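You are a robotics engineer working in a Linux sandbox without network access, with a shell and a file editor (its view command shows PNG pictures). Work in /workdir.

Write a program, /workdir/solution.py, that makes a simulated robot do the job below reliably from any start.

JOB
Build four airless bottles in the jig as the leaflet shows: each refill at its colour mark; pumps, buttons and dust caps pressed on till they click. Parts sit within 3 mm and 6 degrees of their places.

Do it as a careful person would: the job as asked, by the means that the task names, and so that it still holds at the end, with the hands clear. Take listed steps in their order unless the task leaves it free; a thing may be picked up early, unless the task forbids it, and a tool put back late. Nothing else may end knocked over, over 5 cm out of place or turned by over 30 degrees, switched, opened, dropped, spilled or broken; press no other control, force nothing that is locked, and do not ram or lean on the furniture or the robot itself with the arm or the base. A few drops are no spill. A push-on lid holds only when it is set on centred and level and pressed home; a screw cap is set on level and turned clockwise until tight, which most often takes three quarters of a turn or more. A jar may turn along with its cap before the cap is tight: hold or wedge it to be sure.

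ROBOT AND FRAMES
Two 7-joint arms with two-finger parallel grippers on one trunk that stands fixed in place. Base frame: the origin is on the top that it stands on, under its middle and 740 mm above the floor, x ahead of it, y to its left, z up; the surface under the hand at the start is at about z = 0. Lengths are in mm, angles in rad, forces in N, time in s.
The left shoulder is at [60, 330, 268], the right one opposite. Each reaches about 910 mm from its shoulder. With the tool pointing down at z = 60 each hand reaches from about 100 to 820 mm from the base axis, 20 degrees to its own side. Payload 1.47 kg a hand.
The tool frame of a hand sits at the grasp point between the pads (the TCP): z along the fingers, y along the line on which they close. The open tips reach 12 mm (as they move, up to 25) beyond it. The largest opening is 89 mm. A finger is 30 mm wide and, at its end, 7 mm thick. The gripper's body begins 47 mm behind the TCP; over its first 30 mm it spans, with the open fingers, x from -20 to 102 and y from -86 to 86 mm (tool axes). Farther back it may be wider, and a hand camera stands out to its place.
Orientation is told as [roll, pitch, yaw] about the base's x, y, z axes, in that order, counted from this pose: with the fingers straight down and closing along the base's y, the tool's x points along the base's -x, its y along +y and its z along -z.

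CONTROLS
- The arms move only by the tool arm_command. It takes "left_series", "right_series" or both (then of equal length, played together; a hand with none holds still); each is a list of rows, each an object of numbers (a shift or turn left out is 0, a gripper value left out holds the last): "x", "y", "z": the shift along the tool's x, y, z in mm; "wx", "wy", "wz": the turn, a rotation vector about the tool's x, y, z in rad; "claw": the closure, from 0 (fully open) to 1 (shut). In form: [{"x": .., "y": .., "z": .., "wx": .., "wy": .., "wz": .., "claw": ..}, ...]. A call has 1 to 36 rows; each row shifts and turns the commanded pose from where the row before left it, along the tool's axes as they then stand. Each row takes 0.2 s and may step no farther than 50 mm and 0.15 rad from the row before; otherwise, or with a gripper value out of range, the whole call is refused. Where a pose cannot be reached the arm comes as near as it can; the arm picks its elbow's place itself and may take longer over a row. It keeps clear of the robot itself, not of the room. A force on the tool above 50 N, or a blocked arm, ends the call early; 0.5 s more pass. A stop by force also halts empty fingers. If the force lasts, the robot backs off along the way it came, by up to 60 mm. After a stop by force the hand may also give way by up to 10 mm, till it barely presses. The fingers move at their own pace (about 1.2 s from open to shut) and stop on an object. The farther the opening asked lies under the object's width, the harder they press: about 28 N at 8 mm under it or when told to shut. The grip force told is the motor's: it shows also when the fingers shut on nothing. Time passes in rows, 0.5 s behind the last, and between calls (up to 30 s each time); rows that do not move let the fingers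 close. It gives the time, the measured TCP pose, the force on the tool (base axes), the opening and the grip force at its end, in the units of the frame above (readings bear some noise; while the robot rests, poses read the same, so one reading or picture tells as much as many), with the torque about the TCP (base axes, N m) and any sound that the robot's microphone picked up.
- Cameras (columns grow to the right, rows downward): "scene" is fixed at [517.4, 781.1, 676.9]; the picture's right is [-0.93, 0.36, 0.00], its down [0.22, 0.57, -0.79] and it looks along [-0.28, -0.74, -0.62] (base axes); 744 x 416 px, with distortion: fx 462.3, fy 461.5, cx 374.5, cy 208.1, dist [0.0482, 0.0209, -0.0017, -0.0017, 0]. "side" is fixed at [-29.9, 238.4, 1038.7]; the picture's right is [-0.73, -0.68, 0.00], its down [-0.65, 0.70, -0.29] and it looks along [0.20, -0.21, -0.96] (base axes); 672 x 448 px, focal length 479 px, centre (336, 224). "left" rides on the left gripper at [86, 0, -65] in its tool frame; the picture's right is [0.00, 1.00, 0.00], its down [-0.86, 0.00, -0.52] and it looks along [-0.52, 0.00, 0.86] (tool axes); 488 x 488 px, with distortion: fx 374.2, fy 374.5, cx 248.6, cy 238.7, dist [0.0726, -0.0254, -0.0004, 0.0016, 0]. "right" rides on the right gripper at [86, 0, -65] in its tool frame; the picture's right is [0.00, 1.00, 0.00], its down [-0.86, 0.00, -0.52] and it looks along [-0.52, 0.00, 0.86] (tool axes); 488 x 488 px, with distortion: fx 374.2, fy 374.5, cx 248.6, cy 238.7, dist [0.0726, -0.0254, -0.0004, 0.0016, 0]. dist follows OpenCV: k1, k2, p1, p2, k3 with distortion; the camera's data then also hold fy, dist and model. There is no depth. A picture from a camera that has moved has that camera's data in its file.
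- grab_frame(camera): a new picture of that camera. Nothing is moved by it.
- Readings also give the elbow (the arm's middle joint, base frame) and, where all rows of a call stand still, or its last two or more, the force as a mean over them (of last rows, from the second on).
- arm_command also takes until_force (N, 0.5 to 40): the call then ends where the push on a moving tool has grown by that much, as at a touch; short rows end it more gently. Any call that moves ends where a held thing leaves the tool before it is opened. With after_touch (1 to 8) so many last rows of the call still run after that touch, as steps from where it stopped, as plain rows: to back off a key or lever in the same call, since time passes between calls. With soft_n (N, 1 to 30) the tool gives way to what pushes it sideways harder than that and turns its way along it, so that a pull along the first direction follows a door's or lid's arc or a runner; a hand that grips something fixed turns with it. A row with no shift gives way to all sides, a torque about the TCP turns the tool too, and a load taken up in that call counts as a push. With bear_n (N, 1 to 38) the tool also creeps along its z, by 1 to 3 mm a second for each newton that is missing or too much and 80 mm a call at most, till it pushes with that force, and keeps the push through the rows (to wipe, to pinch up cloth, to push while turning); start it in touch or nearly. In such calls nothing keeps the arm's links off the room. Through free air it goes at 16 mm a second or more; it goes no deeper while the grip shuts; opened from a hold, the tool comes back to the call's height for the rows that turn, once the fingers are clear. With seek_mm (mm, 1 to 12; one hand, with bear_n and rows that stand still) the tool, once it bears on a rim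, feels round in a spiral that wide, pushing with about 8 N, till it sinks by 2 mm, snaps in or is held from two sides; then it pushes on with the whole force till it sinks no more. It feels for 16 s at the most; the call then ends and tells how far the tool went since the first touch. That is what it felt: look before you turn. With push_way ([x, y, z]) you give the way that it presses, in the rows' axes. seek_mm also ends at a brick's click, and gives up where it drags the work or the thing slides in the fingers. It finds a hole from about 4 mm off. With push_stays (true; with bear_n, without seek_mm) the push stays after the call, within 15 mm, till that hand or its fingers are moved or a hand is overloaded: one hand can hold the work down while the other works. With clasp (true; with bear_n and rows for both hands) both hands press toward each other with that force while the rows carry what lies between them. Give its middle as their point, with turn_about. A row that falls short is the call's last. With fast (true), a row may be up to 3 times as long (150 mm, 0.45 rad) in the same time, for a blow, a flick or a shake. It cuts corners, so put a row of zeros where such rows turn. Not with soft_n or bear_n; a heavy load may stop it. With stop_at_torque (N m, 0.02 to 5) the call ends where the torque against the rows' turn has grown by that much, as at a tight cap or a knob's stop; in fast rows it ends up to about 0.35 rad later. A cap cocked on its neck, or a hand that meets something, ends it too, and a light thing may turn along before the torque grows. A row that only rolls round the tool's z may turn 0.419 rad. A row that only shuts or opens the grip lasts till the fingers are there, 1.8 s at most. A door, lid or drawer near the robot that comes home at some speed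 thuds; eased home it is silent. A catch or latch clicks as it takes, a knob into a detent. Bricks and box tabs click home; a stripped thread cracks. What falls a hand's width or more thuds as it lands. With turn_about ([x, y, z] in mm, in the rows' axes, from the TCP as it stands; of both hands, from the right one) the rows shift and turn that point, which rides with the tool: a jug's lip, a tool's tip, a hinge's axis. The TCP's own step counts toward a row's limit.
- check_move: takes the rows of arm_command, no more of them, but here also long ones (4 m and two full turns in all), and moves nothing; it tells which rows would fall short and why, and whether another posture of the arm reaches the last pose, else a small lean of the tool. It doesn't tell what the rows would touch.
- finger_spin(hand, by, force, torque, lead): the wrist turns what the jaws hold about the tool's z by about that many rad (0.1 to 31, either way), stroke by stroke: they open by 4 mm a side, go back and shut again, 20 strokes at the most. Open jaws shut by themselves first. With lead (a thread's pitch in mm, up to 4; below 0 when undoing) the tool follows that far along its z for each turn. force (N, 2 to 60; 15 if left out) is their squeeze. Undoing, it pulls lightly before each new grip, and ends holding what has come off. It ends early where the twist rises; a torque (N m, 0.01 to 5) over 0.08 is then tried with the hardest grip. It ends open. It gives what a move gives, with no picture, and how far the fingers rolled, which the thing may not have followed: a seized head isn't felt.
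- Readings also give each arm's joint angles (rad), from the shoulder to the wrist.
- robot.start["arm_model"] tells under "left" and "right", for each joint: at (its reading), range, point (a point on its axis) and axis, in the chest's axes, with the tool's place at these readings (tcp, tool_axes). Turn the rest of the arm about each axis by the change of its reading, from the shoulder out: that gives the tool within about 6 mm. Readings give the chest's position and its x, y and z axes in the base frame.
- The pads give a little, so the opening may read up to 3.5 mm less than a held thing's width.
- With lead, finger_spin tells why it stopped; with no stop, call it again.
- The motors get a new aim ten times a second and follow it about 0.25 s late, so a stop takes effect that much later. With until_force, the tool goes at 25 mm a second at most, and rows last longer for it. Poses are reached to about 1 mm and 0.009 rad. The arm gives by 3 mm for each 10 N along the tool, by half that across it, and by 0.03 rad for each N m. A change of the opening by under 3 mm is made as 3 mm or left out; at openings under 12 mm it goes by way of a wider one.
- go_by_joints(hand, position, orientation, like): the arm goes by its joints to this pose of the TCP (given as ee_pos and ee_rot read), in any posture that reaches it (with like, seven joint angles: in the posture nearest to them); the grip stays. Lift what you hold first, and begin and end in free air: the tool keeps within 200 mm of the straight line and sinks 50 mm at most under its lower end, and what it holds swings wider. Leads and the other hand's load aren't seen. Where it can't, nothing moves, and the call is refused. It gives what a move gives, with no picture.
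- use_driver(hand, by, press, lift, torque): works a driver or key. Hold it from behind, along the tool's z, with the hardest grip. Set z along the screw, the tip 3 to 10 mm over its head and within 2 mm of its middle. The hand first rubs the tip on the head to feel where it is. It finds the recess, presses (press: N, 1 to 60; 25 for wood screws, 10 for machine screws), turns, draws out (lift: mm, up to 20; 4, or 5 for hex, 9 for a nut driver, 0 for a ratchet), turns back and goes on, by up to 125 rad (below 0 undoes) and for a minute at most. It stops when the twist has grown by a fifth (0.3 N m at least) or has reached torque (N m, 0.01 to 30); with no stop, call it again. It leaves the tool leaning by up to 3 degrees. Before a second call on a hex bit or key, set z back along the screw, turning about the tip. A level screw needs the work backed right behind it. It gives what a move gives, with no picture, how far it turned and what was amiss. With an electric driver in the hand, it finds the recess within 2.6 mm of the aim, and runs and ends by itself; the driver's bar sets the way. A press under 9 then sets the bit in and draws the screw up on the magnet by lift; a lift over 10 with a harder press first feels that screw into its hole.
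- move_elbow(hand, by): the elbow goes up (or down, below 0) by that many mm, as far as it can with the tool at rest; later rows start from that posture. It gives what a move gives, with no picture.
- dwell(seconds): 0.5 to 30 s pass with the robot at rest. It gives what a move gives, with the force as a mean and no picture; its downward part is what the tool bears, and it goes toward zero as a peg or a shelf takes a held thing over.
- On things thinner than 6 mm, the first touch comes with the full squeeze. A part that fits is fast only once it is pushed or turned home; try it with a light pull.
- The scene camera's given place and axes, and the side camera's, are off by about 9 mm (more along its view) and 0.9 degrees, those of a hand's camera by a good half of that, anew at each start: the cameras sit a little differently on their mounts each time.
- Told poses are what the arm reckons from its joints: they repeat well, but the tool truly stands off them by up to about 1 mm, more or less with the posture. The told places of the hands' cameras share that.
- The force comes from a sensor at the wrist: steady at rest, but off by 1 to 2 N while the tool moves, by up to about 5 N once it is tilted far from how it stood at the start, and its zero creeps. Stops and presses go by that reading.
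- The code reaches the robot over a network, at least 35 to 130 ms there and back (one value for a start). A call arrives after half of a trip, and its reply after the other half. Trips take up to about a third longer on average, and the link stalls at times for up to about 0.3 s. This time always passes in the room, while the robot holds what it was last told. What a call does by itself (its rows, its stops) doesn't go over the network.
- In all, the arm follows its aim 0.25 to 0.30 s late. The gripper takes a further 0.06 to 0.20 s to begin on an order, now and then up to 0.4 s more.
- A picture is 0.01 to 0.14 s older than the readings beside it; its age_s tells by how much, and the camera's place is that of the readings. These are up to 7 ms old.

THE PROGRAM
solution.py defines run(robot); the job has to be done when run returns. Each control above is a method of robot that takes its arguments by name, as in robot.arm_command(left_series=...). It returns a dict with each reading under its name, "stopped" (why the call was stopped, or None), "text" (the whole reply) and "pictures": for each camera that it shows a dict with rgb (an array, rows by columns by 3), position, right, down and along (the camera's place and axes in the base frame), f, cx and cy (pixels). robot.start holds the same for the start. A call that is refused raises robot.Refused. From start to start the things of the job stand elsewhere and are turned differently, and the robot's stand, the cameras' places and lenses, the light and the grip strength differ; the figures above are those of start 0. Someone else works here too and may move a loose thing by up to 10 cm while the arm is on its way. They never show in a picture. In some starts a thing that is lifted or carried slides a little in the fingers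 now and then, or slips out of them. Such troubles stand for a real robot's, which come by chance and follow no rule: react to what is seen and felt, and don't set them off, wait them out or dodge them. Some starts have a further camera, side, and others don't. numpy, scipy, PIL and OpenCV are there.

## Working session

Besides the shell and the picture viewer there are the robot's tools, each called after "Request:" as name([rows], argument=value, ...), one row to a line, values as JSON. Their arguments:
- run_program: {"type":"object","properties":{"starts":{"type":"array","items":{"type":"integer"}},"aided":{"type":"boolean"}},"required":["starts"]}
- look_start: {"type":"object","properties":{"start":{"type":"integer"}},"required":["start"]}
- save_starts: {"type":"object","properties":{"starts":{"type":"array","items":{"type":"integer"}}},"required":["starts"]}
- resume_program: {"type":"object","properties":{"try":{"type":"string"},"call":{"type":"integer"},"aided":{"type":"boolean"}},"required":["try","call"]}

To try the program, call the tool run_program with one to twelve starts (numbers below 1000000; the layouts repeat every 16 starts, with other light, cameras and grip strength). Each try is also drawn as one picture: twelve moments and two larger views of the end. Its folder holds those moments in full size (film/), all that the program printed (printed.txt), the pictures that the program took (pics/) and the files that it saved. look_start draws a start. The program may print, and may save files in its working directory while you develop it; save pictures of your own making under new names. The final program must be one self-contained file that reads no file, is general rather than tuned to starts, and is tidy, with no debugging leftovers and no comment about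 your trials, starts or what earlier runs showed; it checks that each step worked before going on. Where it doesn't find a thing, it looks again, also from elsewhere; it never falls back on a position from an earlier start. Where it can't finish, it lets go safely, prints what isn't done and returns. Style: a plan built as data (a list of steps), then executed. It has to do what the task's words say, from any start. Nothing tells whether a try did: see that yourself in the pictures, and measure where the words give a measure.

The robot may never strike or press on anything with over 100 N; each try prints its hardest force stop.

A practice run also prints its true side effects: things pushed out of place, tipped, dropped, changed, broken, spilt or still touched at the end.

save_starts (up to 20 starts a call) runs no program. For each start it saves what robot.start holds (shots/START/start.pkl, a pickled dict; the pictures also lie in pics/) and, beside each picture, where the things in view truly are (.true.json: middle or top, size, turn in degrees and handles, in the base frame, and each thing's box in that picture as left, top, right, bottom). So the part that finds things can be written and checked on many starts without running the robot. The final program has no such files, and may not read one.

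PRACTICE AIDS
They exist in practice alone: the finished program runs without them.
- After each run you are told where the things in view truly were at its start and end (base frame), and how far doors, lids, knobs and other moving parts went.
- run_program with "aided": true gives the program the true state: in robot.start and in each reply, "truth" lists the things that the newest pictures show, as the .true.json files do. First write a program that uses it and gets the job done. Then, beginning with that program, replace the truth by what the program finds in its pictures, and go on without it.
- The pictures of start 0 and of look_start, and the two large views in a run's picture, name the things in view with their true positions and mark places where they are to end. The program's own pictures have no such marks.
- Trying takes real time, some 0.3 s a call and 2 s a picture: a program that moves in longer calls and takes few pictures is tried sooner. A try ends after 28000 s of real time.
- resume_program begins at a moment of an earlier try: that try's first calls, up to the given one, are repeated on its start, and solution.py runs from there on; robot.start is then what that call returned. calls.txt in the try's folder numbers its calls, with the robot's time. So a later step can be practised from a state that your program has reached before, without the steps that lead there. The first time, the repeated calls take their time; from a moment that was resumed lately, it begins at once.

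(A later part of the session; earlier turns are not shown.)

```bash
cd /workdir; python3 -c "
import cv2,numpy as np
for g in range(4):
    ims=[cv2.imread(f'shots/{s}/pics/000_scene.png') for s in range(4*g,4*g+4)]
    print([i.shape for i in ims])
    cv2.imwrite(f'work/scene{g}.png',np.vstack([np.hstack(ims[:2]),np.hstack(ims[2:])]))
"
```

```text
[(416, 744, 3), (416, 744, 3), (416, 744, 3), (416, 744, 3)]
[(416, 744, 3), (416, 744, 3), (416, 744, 3), (416, 744, 3)]
[(416, 744, 3), (416, 744, 3), (416, 744, 3), (416, 744, 3)]
[(416, 744, 3), (416, 744, 3), (416, 744, 3), (416, 744, 3)]
```

View /workdir/work/scene0.png

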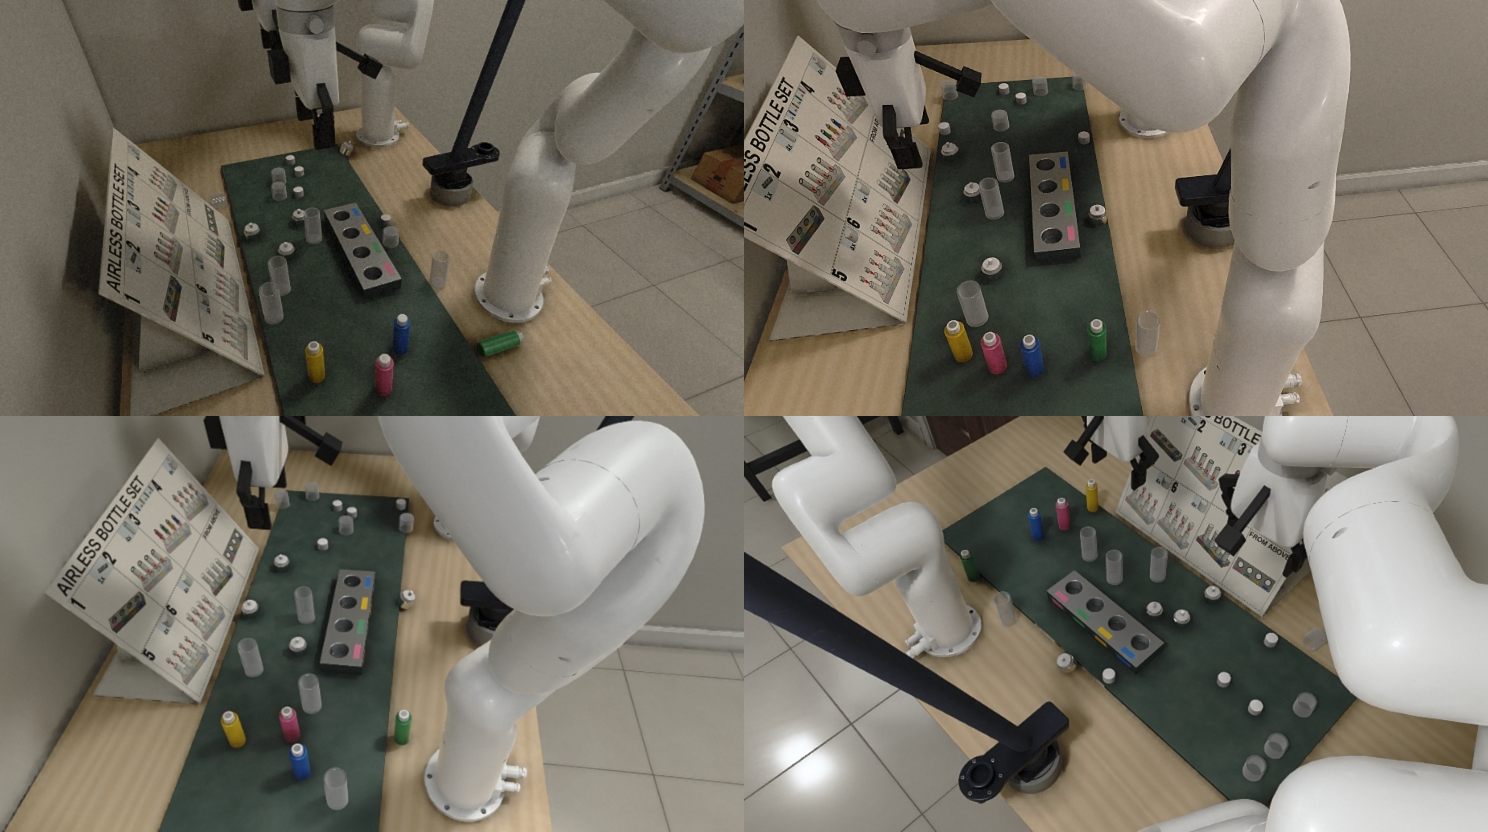

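View /workdir/work/scene1.png

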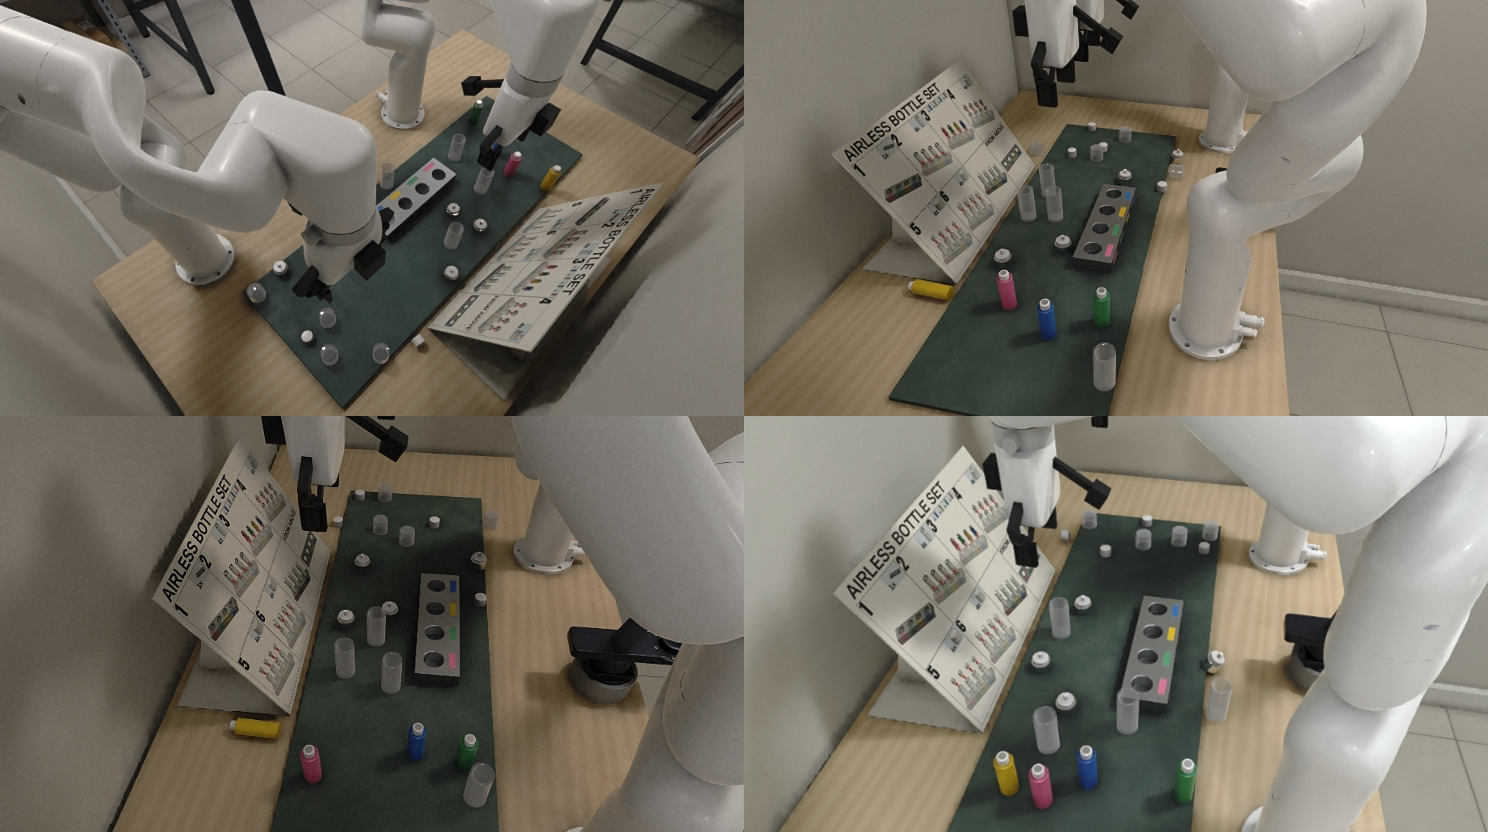

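View /workdir/work/scene2.png

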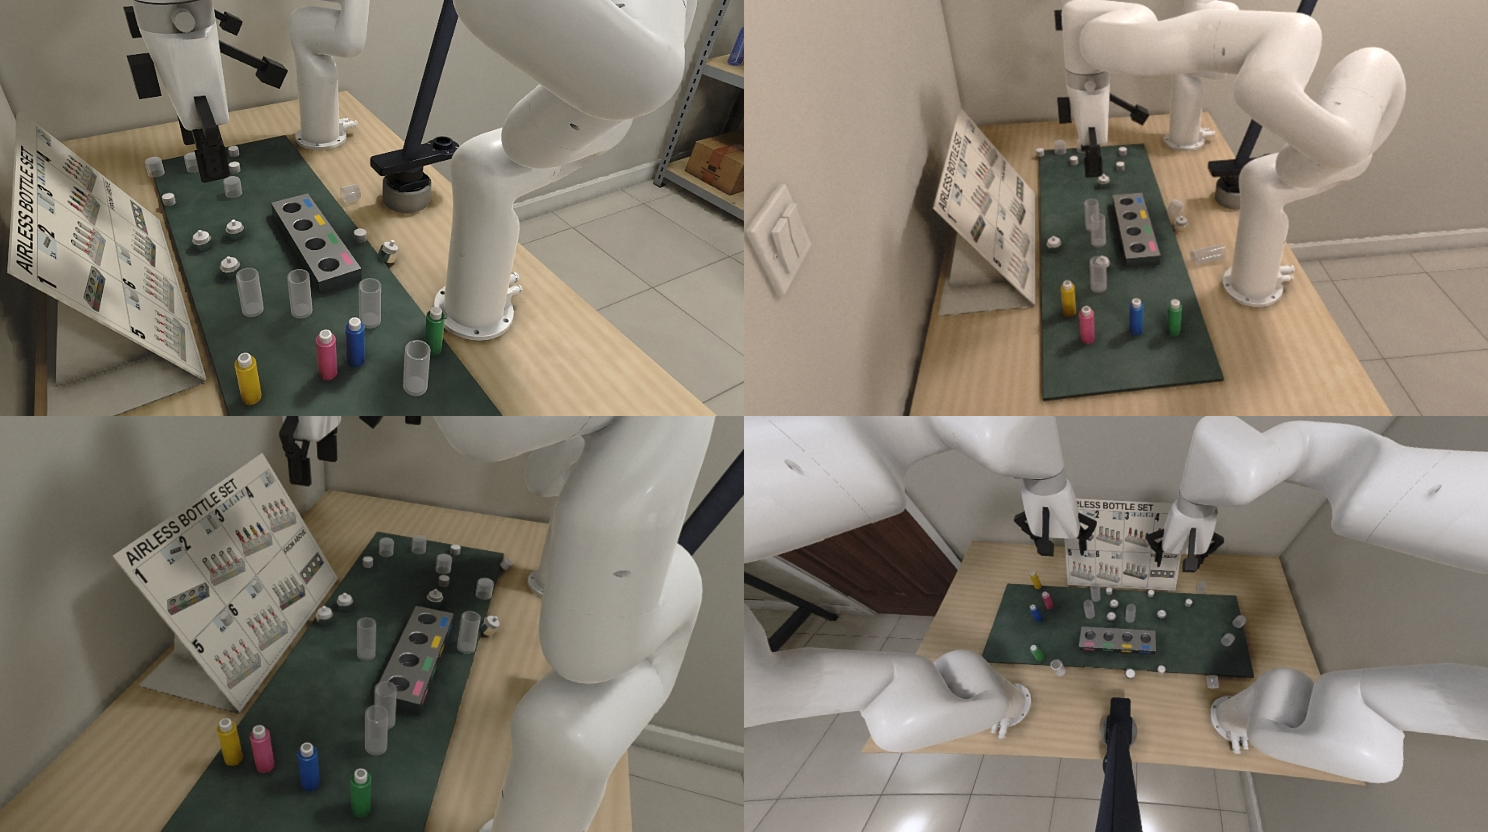

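View /workdir/work/scene3.png

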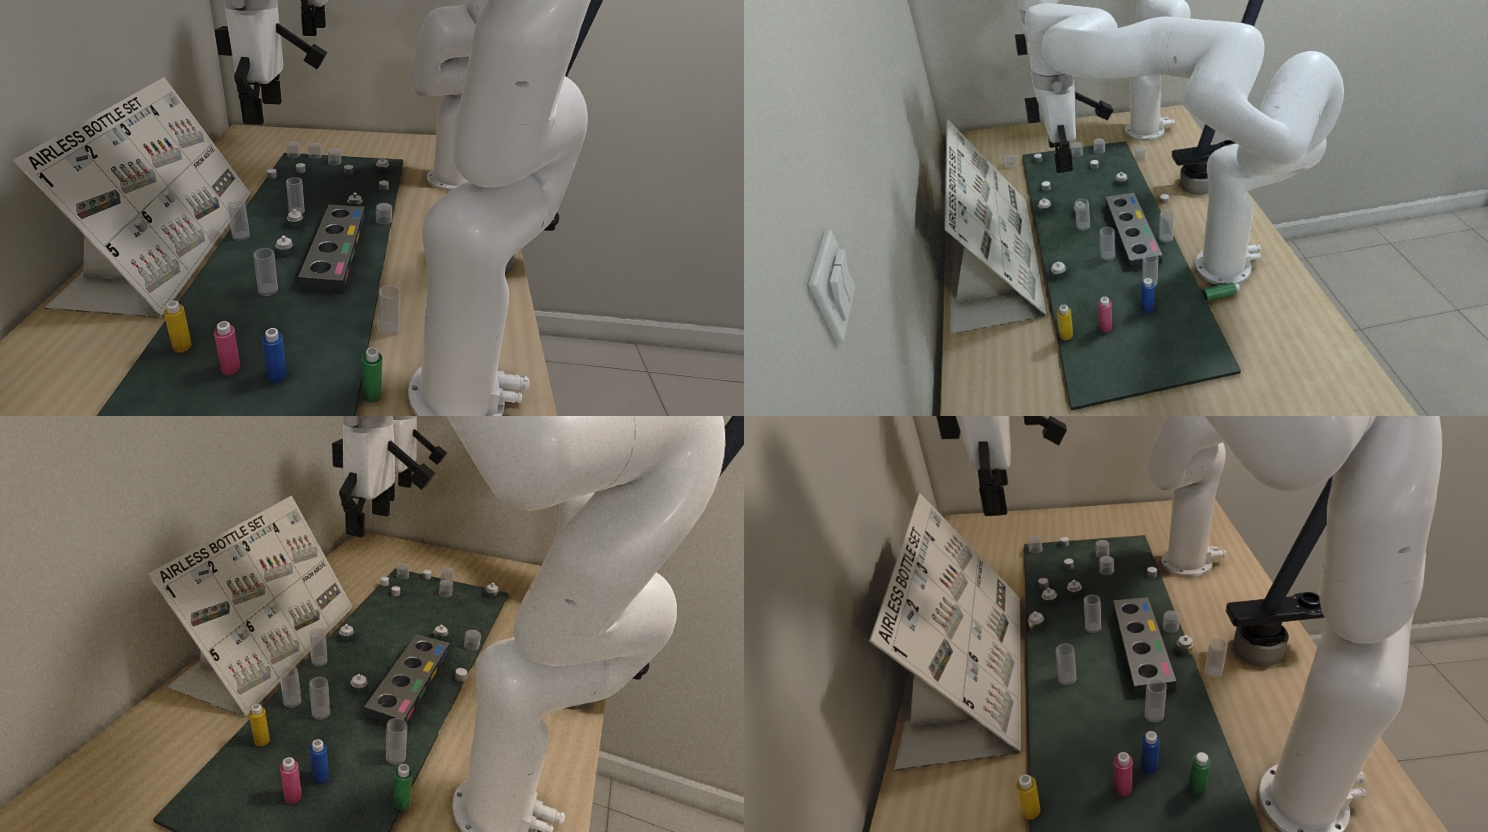

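```bash
cd /workdir; cat > work/lib0.py <<'E'
import numpy as np, math, json
from scipy.spatial.transform import Rotation as Rot
R0=np.diag([-1.,1,-1])
def rpy(r=0,p=0,y=0): return Rot.from_euler('xyz',[r,p,y]).as_matrix()@R0
class Bot:
    def __init__(s,robot):
        s.r=robot; s.last=robot.start
    def pose(s,h):
        return np.array(s.last[h+'_ee_pos'],float), rpy(*s.last[h+'_ee_rot'])
    def rows(s,p0,Ra,p1,Rb,step=45,rstep=0.14):
        rv=Rot.from_matrix(Ra.T@Rb).as_rotvec()
        n=max(1,math.ceil(np.linalg.norm(p1-p0)/step),math.ceil(np.linalg.norm(rv)/rstep))
        out=[]
        for i in range(n):
            Ri=Ra@Rot.from_rotvec(rv*i/n).as_matrix()
            d=Ri.T@(p1-p0)/n
            out.append(dict(x=float(d[0]),y=float(d[1]),z=float(d[2]),wx=float(rv[0]/n),wy=float(rv[1]/n),wz=float(rv[2]/n)))
        return out
    def cmd(s,h,rows,**k):
        s.last=s.r.arm_command(**{h+'_series':rows},**k); return s.last
    def go(s,h,p,R=None,claw=None,step=45,**k):
        p0,Ra=s.pose(h); R=Ra if R is None else R
        rows=s.rows(p0,Ra,np.array(p,float),R,step)
        if claw is not None: rows[0]['claw']=claw
        for i in range(0,len(rows),36):
            o=s.cmd(h,rows[i:i+36],**k)
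        p1,R1=s.pose(h)
        print('go',h,np.round(p,1),'err',np.round(p1-p,1),np.round(Rot.from_matrix(R1@R.T).as_rotvec(),3),o['stopped'],o[h+'_ft_force'],o[h+'_grip_width'],o[h+'_joint angles'],'t',o['t'])
        return o
    def claw(s,h,c):
        o=s.cmd(h,[dict(claw=c)]); print('claw',c,o[h+'_grip_width'],o[h+'_gripper_force']); return o
    def pic(s,c):
        return s.r.grab_frame(camera=c)
E
cat work/lib0.py > solution.py; cat >> solution.py <<'E'
def run(robot):
    b=Bot(robot)
    o=b.go('right',[330,-330,300],rpy())
    print(o['text']); print(list(o.keys()), list(o['pictures'].keys()))
    o=b.go('left',[400,120,330],rpy(0,-0.35,0))
    o=b.pic('left'); print(o['text'], list(o.keys()))
    b.go('left',[300,120,200],rpy(0,0,0)); b.pic('left')
    b.go('left',[280,120,140],rpy(0,0,0)); b.pic('left')
    b.go('left',[250,120,250],rpy(0,0.5,0)); b.pic('left')
    b.go('left',[426,79,130],rpy(0,0,0)); b.pic('left')
    b.go('left',[426,79,200],rpy(0,0,0))
    b.go('left',[355,400,200],rpy(0,0,0)); b.pic('left')
    b.go('right',[390,-128,100],rpy(0,0,0)); b.pic('right')
    b.go('right',[327,-206,70],rpy(0,0,0)); b.pic('right')
    b.go('right',[230,-270,120],rpy(0,0,0)); b.pic('right')
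    b.go('right',[175,-270,120],rpy(0,0,0)); b.pic('right')
    b.pic('scene')
E
```

```text
(no output)
```

Request:
run_program(starts=[0], aided=true)

```text
start 0: the program ran to its end; ended at 20 s after 23 calls; force stops 0; side effects: none; picture: runs/002_start0/film.png
truly, at the start (base frame, mm): outer shell middle [168.0, 251.0, 37.0], turned 32.0 degrees; serum refill middle [355.0, 424.0, 50.0], turned 123.0 degrees; outer shell middle [484.0, 225.0, 47.0], turned 118.0 degrees; serum refill middle [138.0, 420.0, 13.0], turned -91.0 degrees; outer shell middle [457.0, 166.0, 47.0], turned 2.0 degrees; serum refill middle [445.0, 365.0, 50.0], turned -105.0 degrees; outer shell middle [361.0, 50.0, 47.0], turned -78.0 degrees; serum refill middle [301.0, 367.0, 50.0], turned -80.0 degrees; airless pump middle [175.0, -270.0, 23.0], turned -171.0 degrees; push button middle [196.0, 55.0, 19.0], turned -53.0 degrees; dust cap middle [212.0, 119.0, 27.0], turned 22.0 degrees; airless pump middle [480.0, -7.0, 28.0], turned 165.0 degrees; push button middle [327.0, -206.0, 19.0], turned -148.0 degrees; dust cap middle [395.0, -128.0, 27.0], turned 180.0 degrees; airless pump middle [426.0, 79.0, 28.0], turned -158.0 degrees; push button middle [335.0, -267.0, 19.0], turned 165.0 degrees
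truly, at the end (base frame, mm): outer shell middle [168.0, 251.0, 37.0], turned 32.0 degrees; serum refill middle [355.0, 424.0, 50.0], turned 123.0 degrees; outer shell middle [484.0, 225.0, 47.0], turned 118.0 degrees; serum refill middle [138.0, 420.0, 13.0], turned -91.0 degrees; outer shell middle [457.0, 166.0, 47.0], turned 2.0 degrees; serum refill middle [445.0, 365.0, 50.0], turned -105.0 degrees; outer shell middle [361.0, 50.0, 47.0], turned -78.0 degrees; serum refill middle [301.0, 367.0, 50.0], turned -80.0 degrees; airless pump middle [175.0, -270.0, 23.0], turned -171.0 degrees; push button middle [196.0, 55.0, 19.0], turned -53.0 degrees; dust cap middle [212.0, 119.0, 27.0], turned 22.0 degrees; airless pump middle [480.0, -7.0, 28.0], turned 165.0 degrees; push button middle [327.0, -206.0, 19.0], turned -148.0 degrees; dust cap middle [395.0, -128.0, 27.0], turned 180.0 degrees; airless pump middle [426.0, 79.0, 28.0], turned -158.0 degrees; push button middle [335.0, -267.0, 19.0], turned 165.0 degrees
 'left_ft_force', 'left_torque', 'left_grip_width', 'left_gripper_force', 'left_joint angles', 'left_elbow', 'right_ee_pos', 'right_ee_rot', 'right_ft_force', 'right_torque', 'right_grip_width', 'right_gripper_force', 'right_joint angles', 'right_elbow', "right joints allow a turn about the tool's z of", 'the right forearm leant on something, up to 57 N', 'chest position', 'chest axes', 'hardest press of base, trunk or arm so far', 'stops so far', 'stopped in row 3 (right hand)', 'truth', 'pictures'] []
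go left [400 120 330] err [-0.4 -0.1  0.7] [0.002 0.001 0.001] None [0.0, -0.4, -0.3] 88.9 [0.745, -0.497, -0.066, 2.307, -0.286, 1.075, -2.353] t 3.5
taken ['stopped', 'text', 'taken', 'truth', 'pictures']
go left [300 120 200] err [-0.6  0.  -0.5] [0. 0. 0.] None [0.3, -0.7, -0.1] 88.9 [0.84, -0.496, -0.11, 2.588, -0.061, 1.049, -2.368] t 5.2
go left [280 120 140] err [ 1.1 -0.4  0. ] [-0.002  0.    -0.002] None [-0.1, -0.4, 0.1] 88.9 [0.853, -0.449, -0.094, 2.74, -0.054, 0.848, -2.34] t 6.2
go left [250 120 250] err [-0.5 -0.2 -0.5] [-0.002 -0.004  0.004] None [0.4, -0.4, -0.6] 88.9 [0.897, -0.335, -0.265, 2.306, 0.213, 1.559, -2.52] t 7.7
go left [426  79 130] err [ 0.  -0.4  0.2] [ 0.005  0.005 -0.002] None [0.1, -0.1, -0.1] 88.9 [0.852, 0.058, -0.251, 2.278, 0.017, 0.819, -2.555] t 9.4
go left [426  79 200] err [-0.9  1.  -0.9] [-0.004  0.    -0.002] None [-0.2, -0.5, -0.6] 88.9 [0.841, -0.061, -0.239, 2.194, -0.012, 1.004, -2.532] t 10.5
go left [355 400 200] err [-0.4 -0.4  0.2] [-0.002  0.002  0.   ] None [0.3, -0.4, -0.4] 88.9 [0.524, -0.716, -0.67, 2.608, -0.456, 1.173, -2.969] t 12.8
go right [ 390 -128  100] err [-0.2 -0.1 -0.6] [-0.003  0.002 -0.002] None [0.0, 0.0, -0.4] 88.9 [0.744, -0.058, -0.194, 2.517, -0.021, 0.686, -2.573] t 14.7
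go right [ 327 -206   70] err [ 0.  -0.6 -0.4] [ 0.002 -0.004  0.005] None [-0.1, -0.1, -0.4] 88.9 [0.651, -0.29, -0.246, 2.859, -0.129, 0.564, -2.621] t 16.0
go right [ 230 -270  120] err [ 42.8  27.9 -22.7] [-0.003 -0.007  0.006] stopped in row 3 (right hand): the arm was blocked (forearm on something outside); the commanded pose is now the measured one [-0.2, 0.1, 0.2] 88.9 [0.501, -0.695, -0.134, 3.033, -0.129, 0.798, -2.66] t 18.1
go right [ 175 -270  120] err [ 81.3  22.3 -19.2] [-0.009 -0.007  0.007] stopped in row 2 (right hand): the arm was blocked (forearm on something outside); the commanded pose is now the measured one [0.0, 0.3, 0.4] 88.9 [0.452, -0.81, -0.061, 3.079, -0.072, 0.871, -2.693] t 19.9
```

```bash
cd /workdir; ls runs/002_start0 runs/002_start0/*/; head -c 3500 runs/002_start0/printed.txt; cat runs/002_start0/calls.txt
```

```text
runs/002_start0:
calls.txt
film
film.png
pics
printed.txt
solution.py

runs/002_start0/film/:
00_0s.png
01_0s.png
02_5s.png
03_5s.png
04_10s.png
05_10s.png
06_16s.png
07_16s.png
08_20s.png
09_20s.png
10_20s.png
11_20s.png

runs/002_start0/pics/:
000_left.json
000_left.png
000_right.json
000_right.png
000_scene.json
000_scene.png
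000_side.json
000_side.png
003_left.json
003_left.png
006_left.json
006_left.png
008_left.json
008_left.png
010_left.json
010_left.png
012_left.json
012_left.png
016_left.json
016_left.png
018_right.json
018_right.png
021_right.json
021_right.png
023_right.json
023_right.png
025_right.json
025_right.png
026_scene.json
026_scene.png
go right [ 330 -330  300] err [ 16.4 107.2  26.9] [-0.005  0.002  0.005] stopped in row 3 (right hand): the arm was blocked (forearm on something outside); the commanded pose is now the measured one [-0.2, -0.1, -0.2] 88.9 [0.654, -0.606, -0.213, 2.285, -0.126, 1.457, -2.653] t 2.2
t: 2.2
left_ee_pos: [362.4, 148.4, 331.0]
left_ee_rot: [0.0, 0.0, 0.0]
left_ft_force: [0.1, -0.2, -0.2]
left_torque: [0.03, 0.02, 0.0]
left_grip_width: 88.9
left_gripper_force: 0.0
left_joint angles: [0.778, -0.436, -0.187, 2.159, -0.08, 1.414, -2.522]
left_elbow: [12.2, 390.9, 555.0]
right_ee_pos: [346.4, -222.8, 326.9]
right_ee_rot: [-0.005, 0.002, 0.005]
right_ft_force: [-0.2, -0.1, -0.2]
right_torque: [0.01, -0.03, 0.0]
right_grip_width: 88.9
right_gripper_force: 0.3
right_joint angles: [0.654, -0.606, -0.213, 2.285, -0.126, 1.457, -2.653]
right_elbow: [-32.0, -415.1, 538.0]
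right joints allow a turn about the tool's z of: [6.283, -1.745]
the right forearm leant on something, up to 57 N
chest position: [-0.0, -0.1, 267.9]
chest axes: [[1.0, 0.0, 0.0], [0.0, 1.0, 0.0], [0.0, 0.0, 1.0]]
hardest press of base, trunk or arm so far: 57 N
stops so far: 1
stopped in row 3 (right hand): the arm was blocked (forearm on something outside); the commanded pose is now the measured one
['stopped', 'text', 't', 'left_ee_pos', 'left_ee_rot', 'left_ft_force', 'left_torque', 'left_grip_width', 'left_gripper_force', 'left_joint angles', 'left_elbow', 'right_ee_pos', 'right_ee_rot', 'right_ft_force', 'right_torque', 'right_grip_width', 'right_gripper_force', 'right_joint angles', 'right_elbow', "right joints allow a turn about the tool's z of", 'the right forearm leant on something, up to 57 N', 'chest position', 'chest axes', 'hardest press of base, trunk or arm so far', 'stops so far', 'stopped in row 3 (right hand)', 'truth', 'pictures'] []
go left [400 120 330] err [-0.4 -0.1  0.7] [0.002 0.001 0.001] None [0.0, -0.4, -0.3] 88.9 [0.745, -0.497, -0.066, 2.307, -0.286, 1.075, -2.353] t 3.5
taken ['stopped', 'text', 'taken', 'truth', 'pictures']
go left [300 120 200] err [-0.6  0.  -0.5] [0. 0. 0.] None [0.3, -0.7, -0.1] 88.9 [0.84, -0.496, -0.11, 2.588, -0.061, 1.049, -2.368] t 5.2
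go left [280 120 140] err [ 1.1 -0.4  0. ] [-0.002  0.    -0.002] None [-0.1, -0.4, 0.1] 88.9 [0.853, -0.449, -0.094, 2.74, -0.054, 0.848, -2.34] t 6.2
go left [250 120 250] err [-0.5 -0.2 -0.5] [-0.002 -0.004  0.004] None [0.4, -0.4, -0.6] 88.9 [0.897, -0.335, -0.265, 2.306, 0.213, 1.559, -2.52] t 7.7
go left [426  79 130] err [ 0.  -0.4  0.2] [ 0.005  0.005 -0.002] None [0.1, -0.1, -0.1] 88.9 [0.852, 0.058, -0.251, 2.278, 0.017, 0.819, -2.555] t 9.4
go left [426  79 200] err [-0.9  1.  -0.9] [-0.004  0.    -0.002] None [-0.2, -0.5, -0.6] 88.9 [0.841, -0.061, -0.239, 2.194, -0.012, 1.004, -2.532] t 10.5
go left [355 400 200] err [-0.4 -0.4  0.2] [-0.002  0.002  0.   ] None [0.3, -0.4, -0.4] 88.9 [0.524, -0.716, -0.67, 2.608, -0.456, 1.173, -2.969] t 12.8
go right [ 390 -128  100] err [-0.2 -0.1 -0.6] [-0.003  0.002 -0.002] None [0.0, 0.0, -0.4] 88.9 [0.744, -0.058, -0.194, 2.517, -0.021, 0.686, -2.573] t 14.7
go right [ 327 -206   70] err [ 0.  -0.6 -0.4] [ 0.002 -0.004  0.005] None [-0.1, -0.1, -0.4] 88.9 [0.651, -0.29, -0.246, 2.859, -0.129, 0.564, -2.621] t 16.0
go right [ 230 -270  120] err [ 42.8  27.9 -22.7] [-0.003 -0.007  0.006] stopped in row 3 (right hand): the arm was blocked (forearm on something outside); the commanded pose is now the measured one [-0.2, 0.1, 0.2] 88.9 [0.501, -0.61 2.2 s arm_command
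2 3.5 s arm_command
3 3.6 s grab_frame
4 5.2 s arm_command
5 5.2 s grab_frame
6 6.2 s arm_command
7 6.3 s grab_frame
8 7.7 s arm_command
9 7.8 s grab_frame
10 9.4 s arm_command
11 9.5 s grab_frame
12 10.5 s arm_command
13 12.8 s arm_command
14 12.9 s grab_frame
15 14.7 s arm_command
16 14.8 s grab_frame
17 16.0 s arm_command
18 16.1 s grab_frame
19 18.1 s arm_command
20 18.2 s grab_frame
21 19.9 s arm_command
22 20.0 s grab_frame
23 20.1 s grab_frame
```

View /workdir/runs/002_start0/film.png

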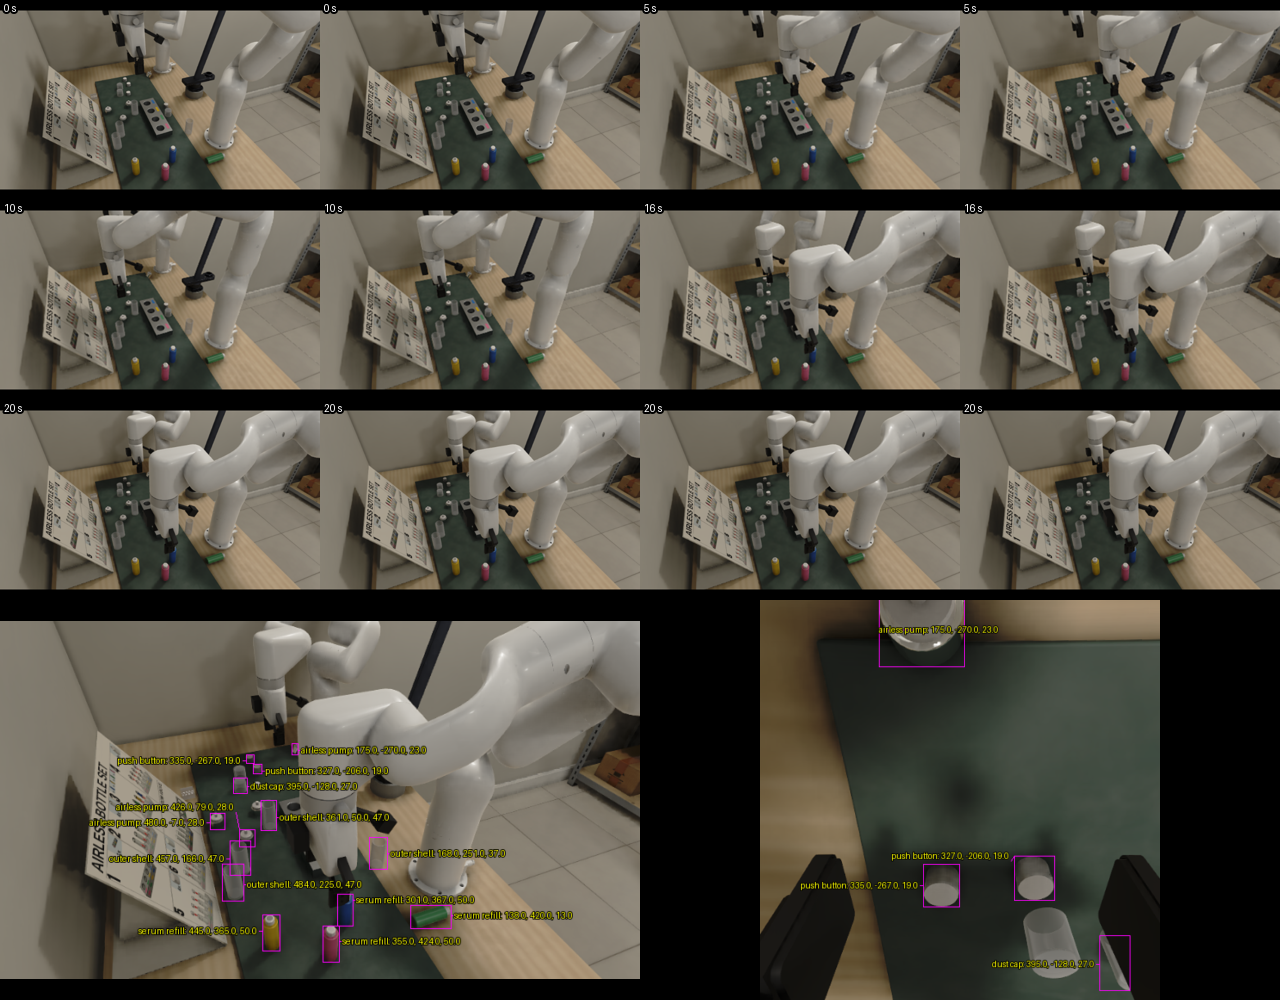

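```bash
cd /workdir; cat > work/mont.py <<'E'
import cv2,numpy as np,sys
# usage: mont.py out cols scale files...
out=sys.argv[1]; cols=int(sys.argv[2]); sc=float(sys.argv[3])
ims=[]
for f in sys.argv[4:]:
    i=cv2.imread(f); i=cv2.resize(i,None,fx=sc,fy=sc,interpolation=cv2.INTER_CUBIC if sc>1 else cv2.INTER_AREA)
    cv2.putText(i,f.split('/')[-1][:-4],(3,14),0,0.45,(0,255,255),1); ims.append(i)
H=max(i.shape[0] for i in ims); W=max(i.shape[1] for i in ims)
rows=(len(ims)+cols-1)//cols
M=np.zeros((rows*H,cols*W,3),np.uint8)
for k,i in enumerate(ims): M[k//cols*H:k//cols*H+i.shape[0],k%cols*W:k%cols*W+i.shape[1]]=i
cv2.imwrite(out,M)
E
P=runs/002_start0/pics; python3 work/mont.py work/m.png 3 1 $P/006_left.png $P/008_left.png $P/010_left.png $P/012_left.png $P/016_left.png $P/018_right.png
python3 -c "
import cv2
i=cv2.imread('$P/003_left.png'); i=cv2.rotate(i,cv2.ROTATE_180); cv2.imwrite('work/m2.png',cv2.resize(i,None,fx=2.5,fy=2.5,interpolation=cv2.INTER_CUBIC))"
```

```text
(no output)
```

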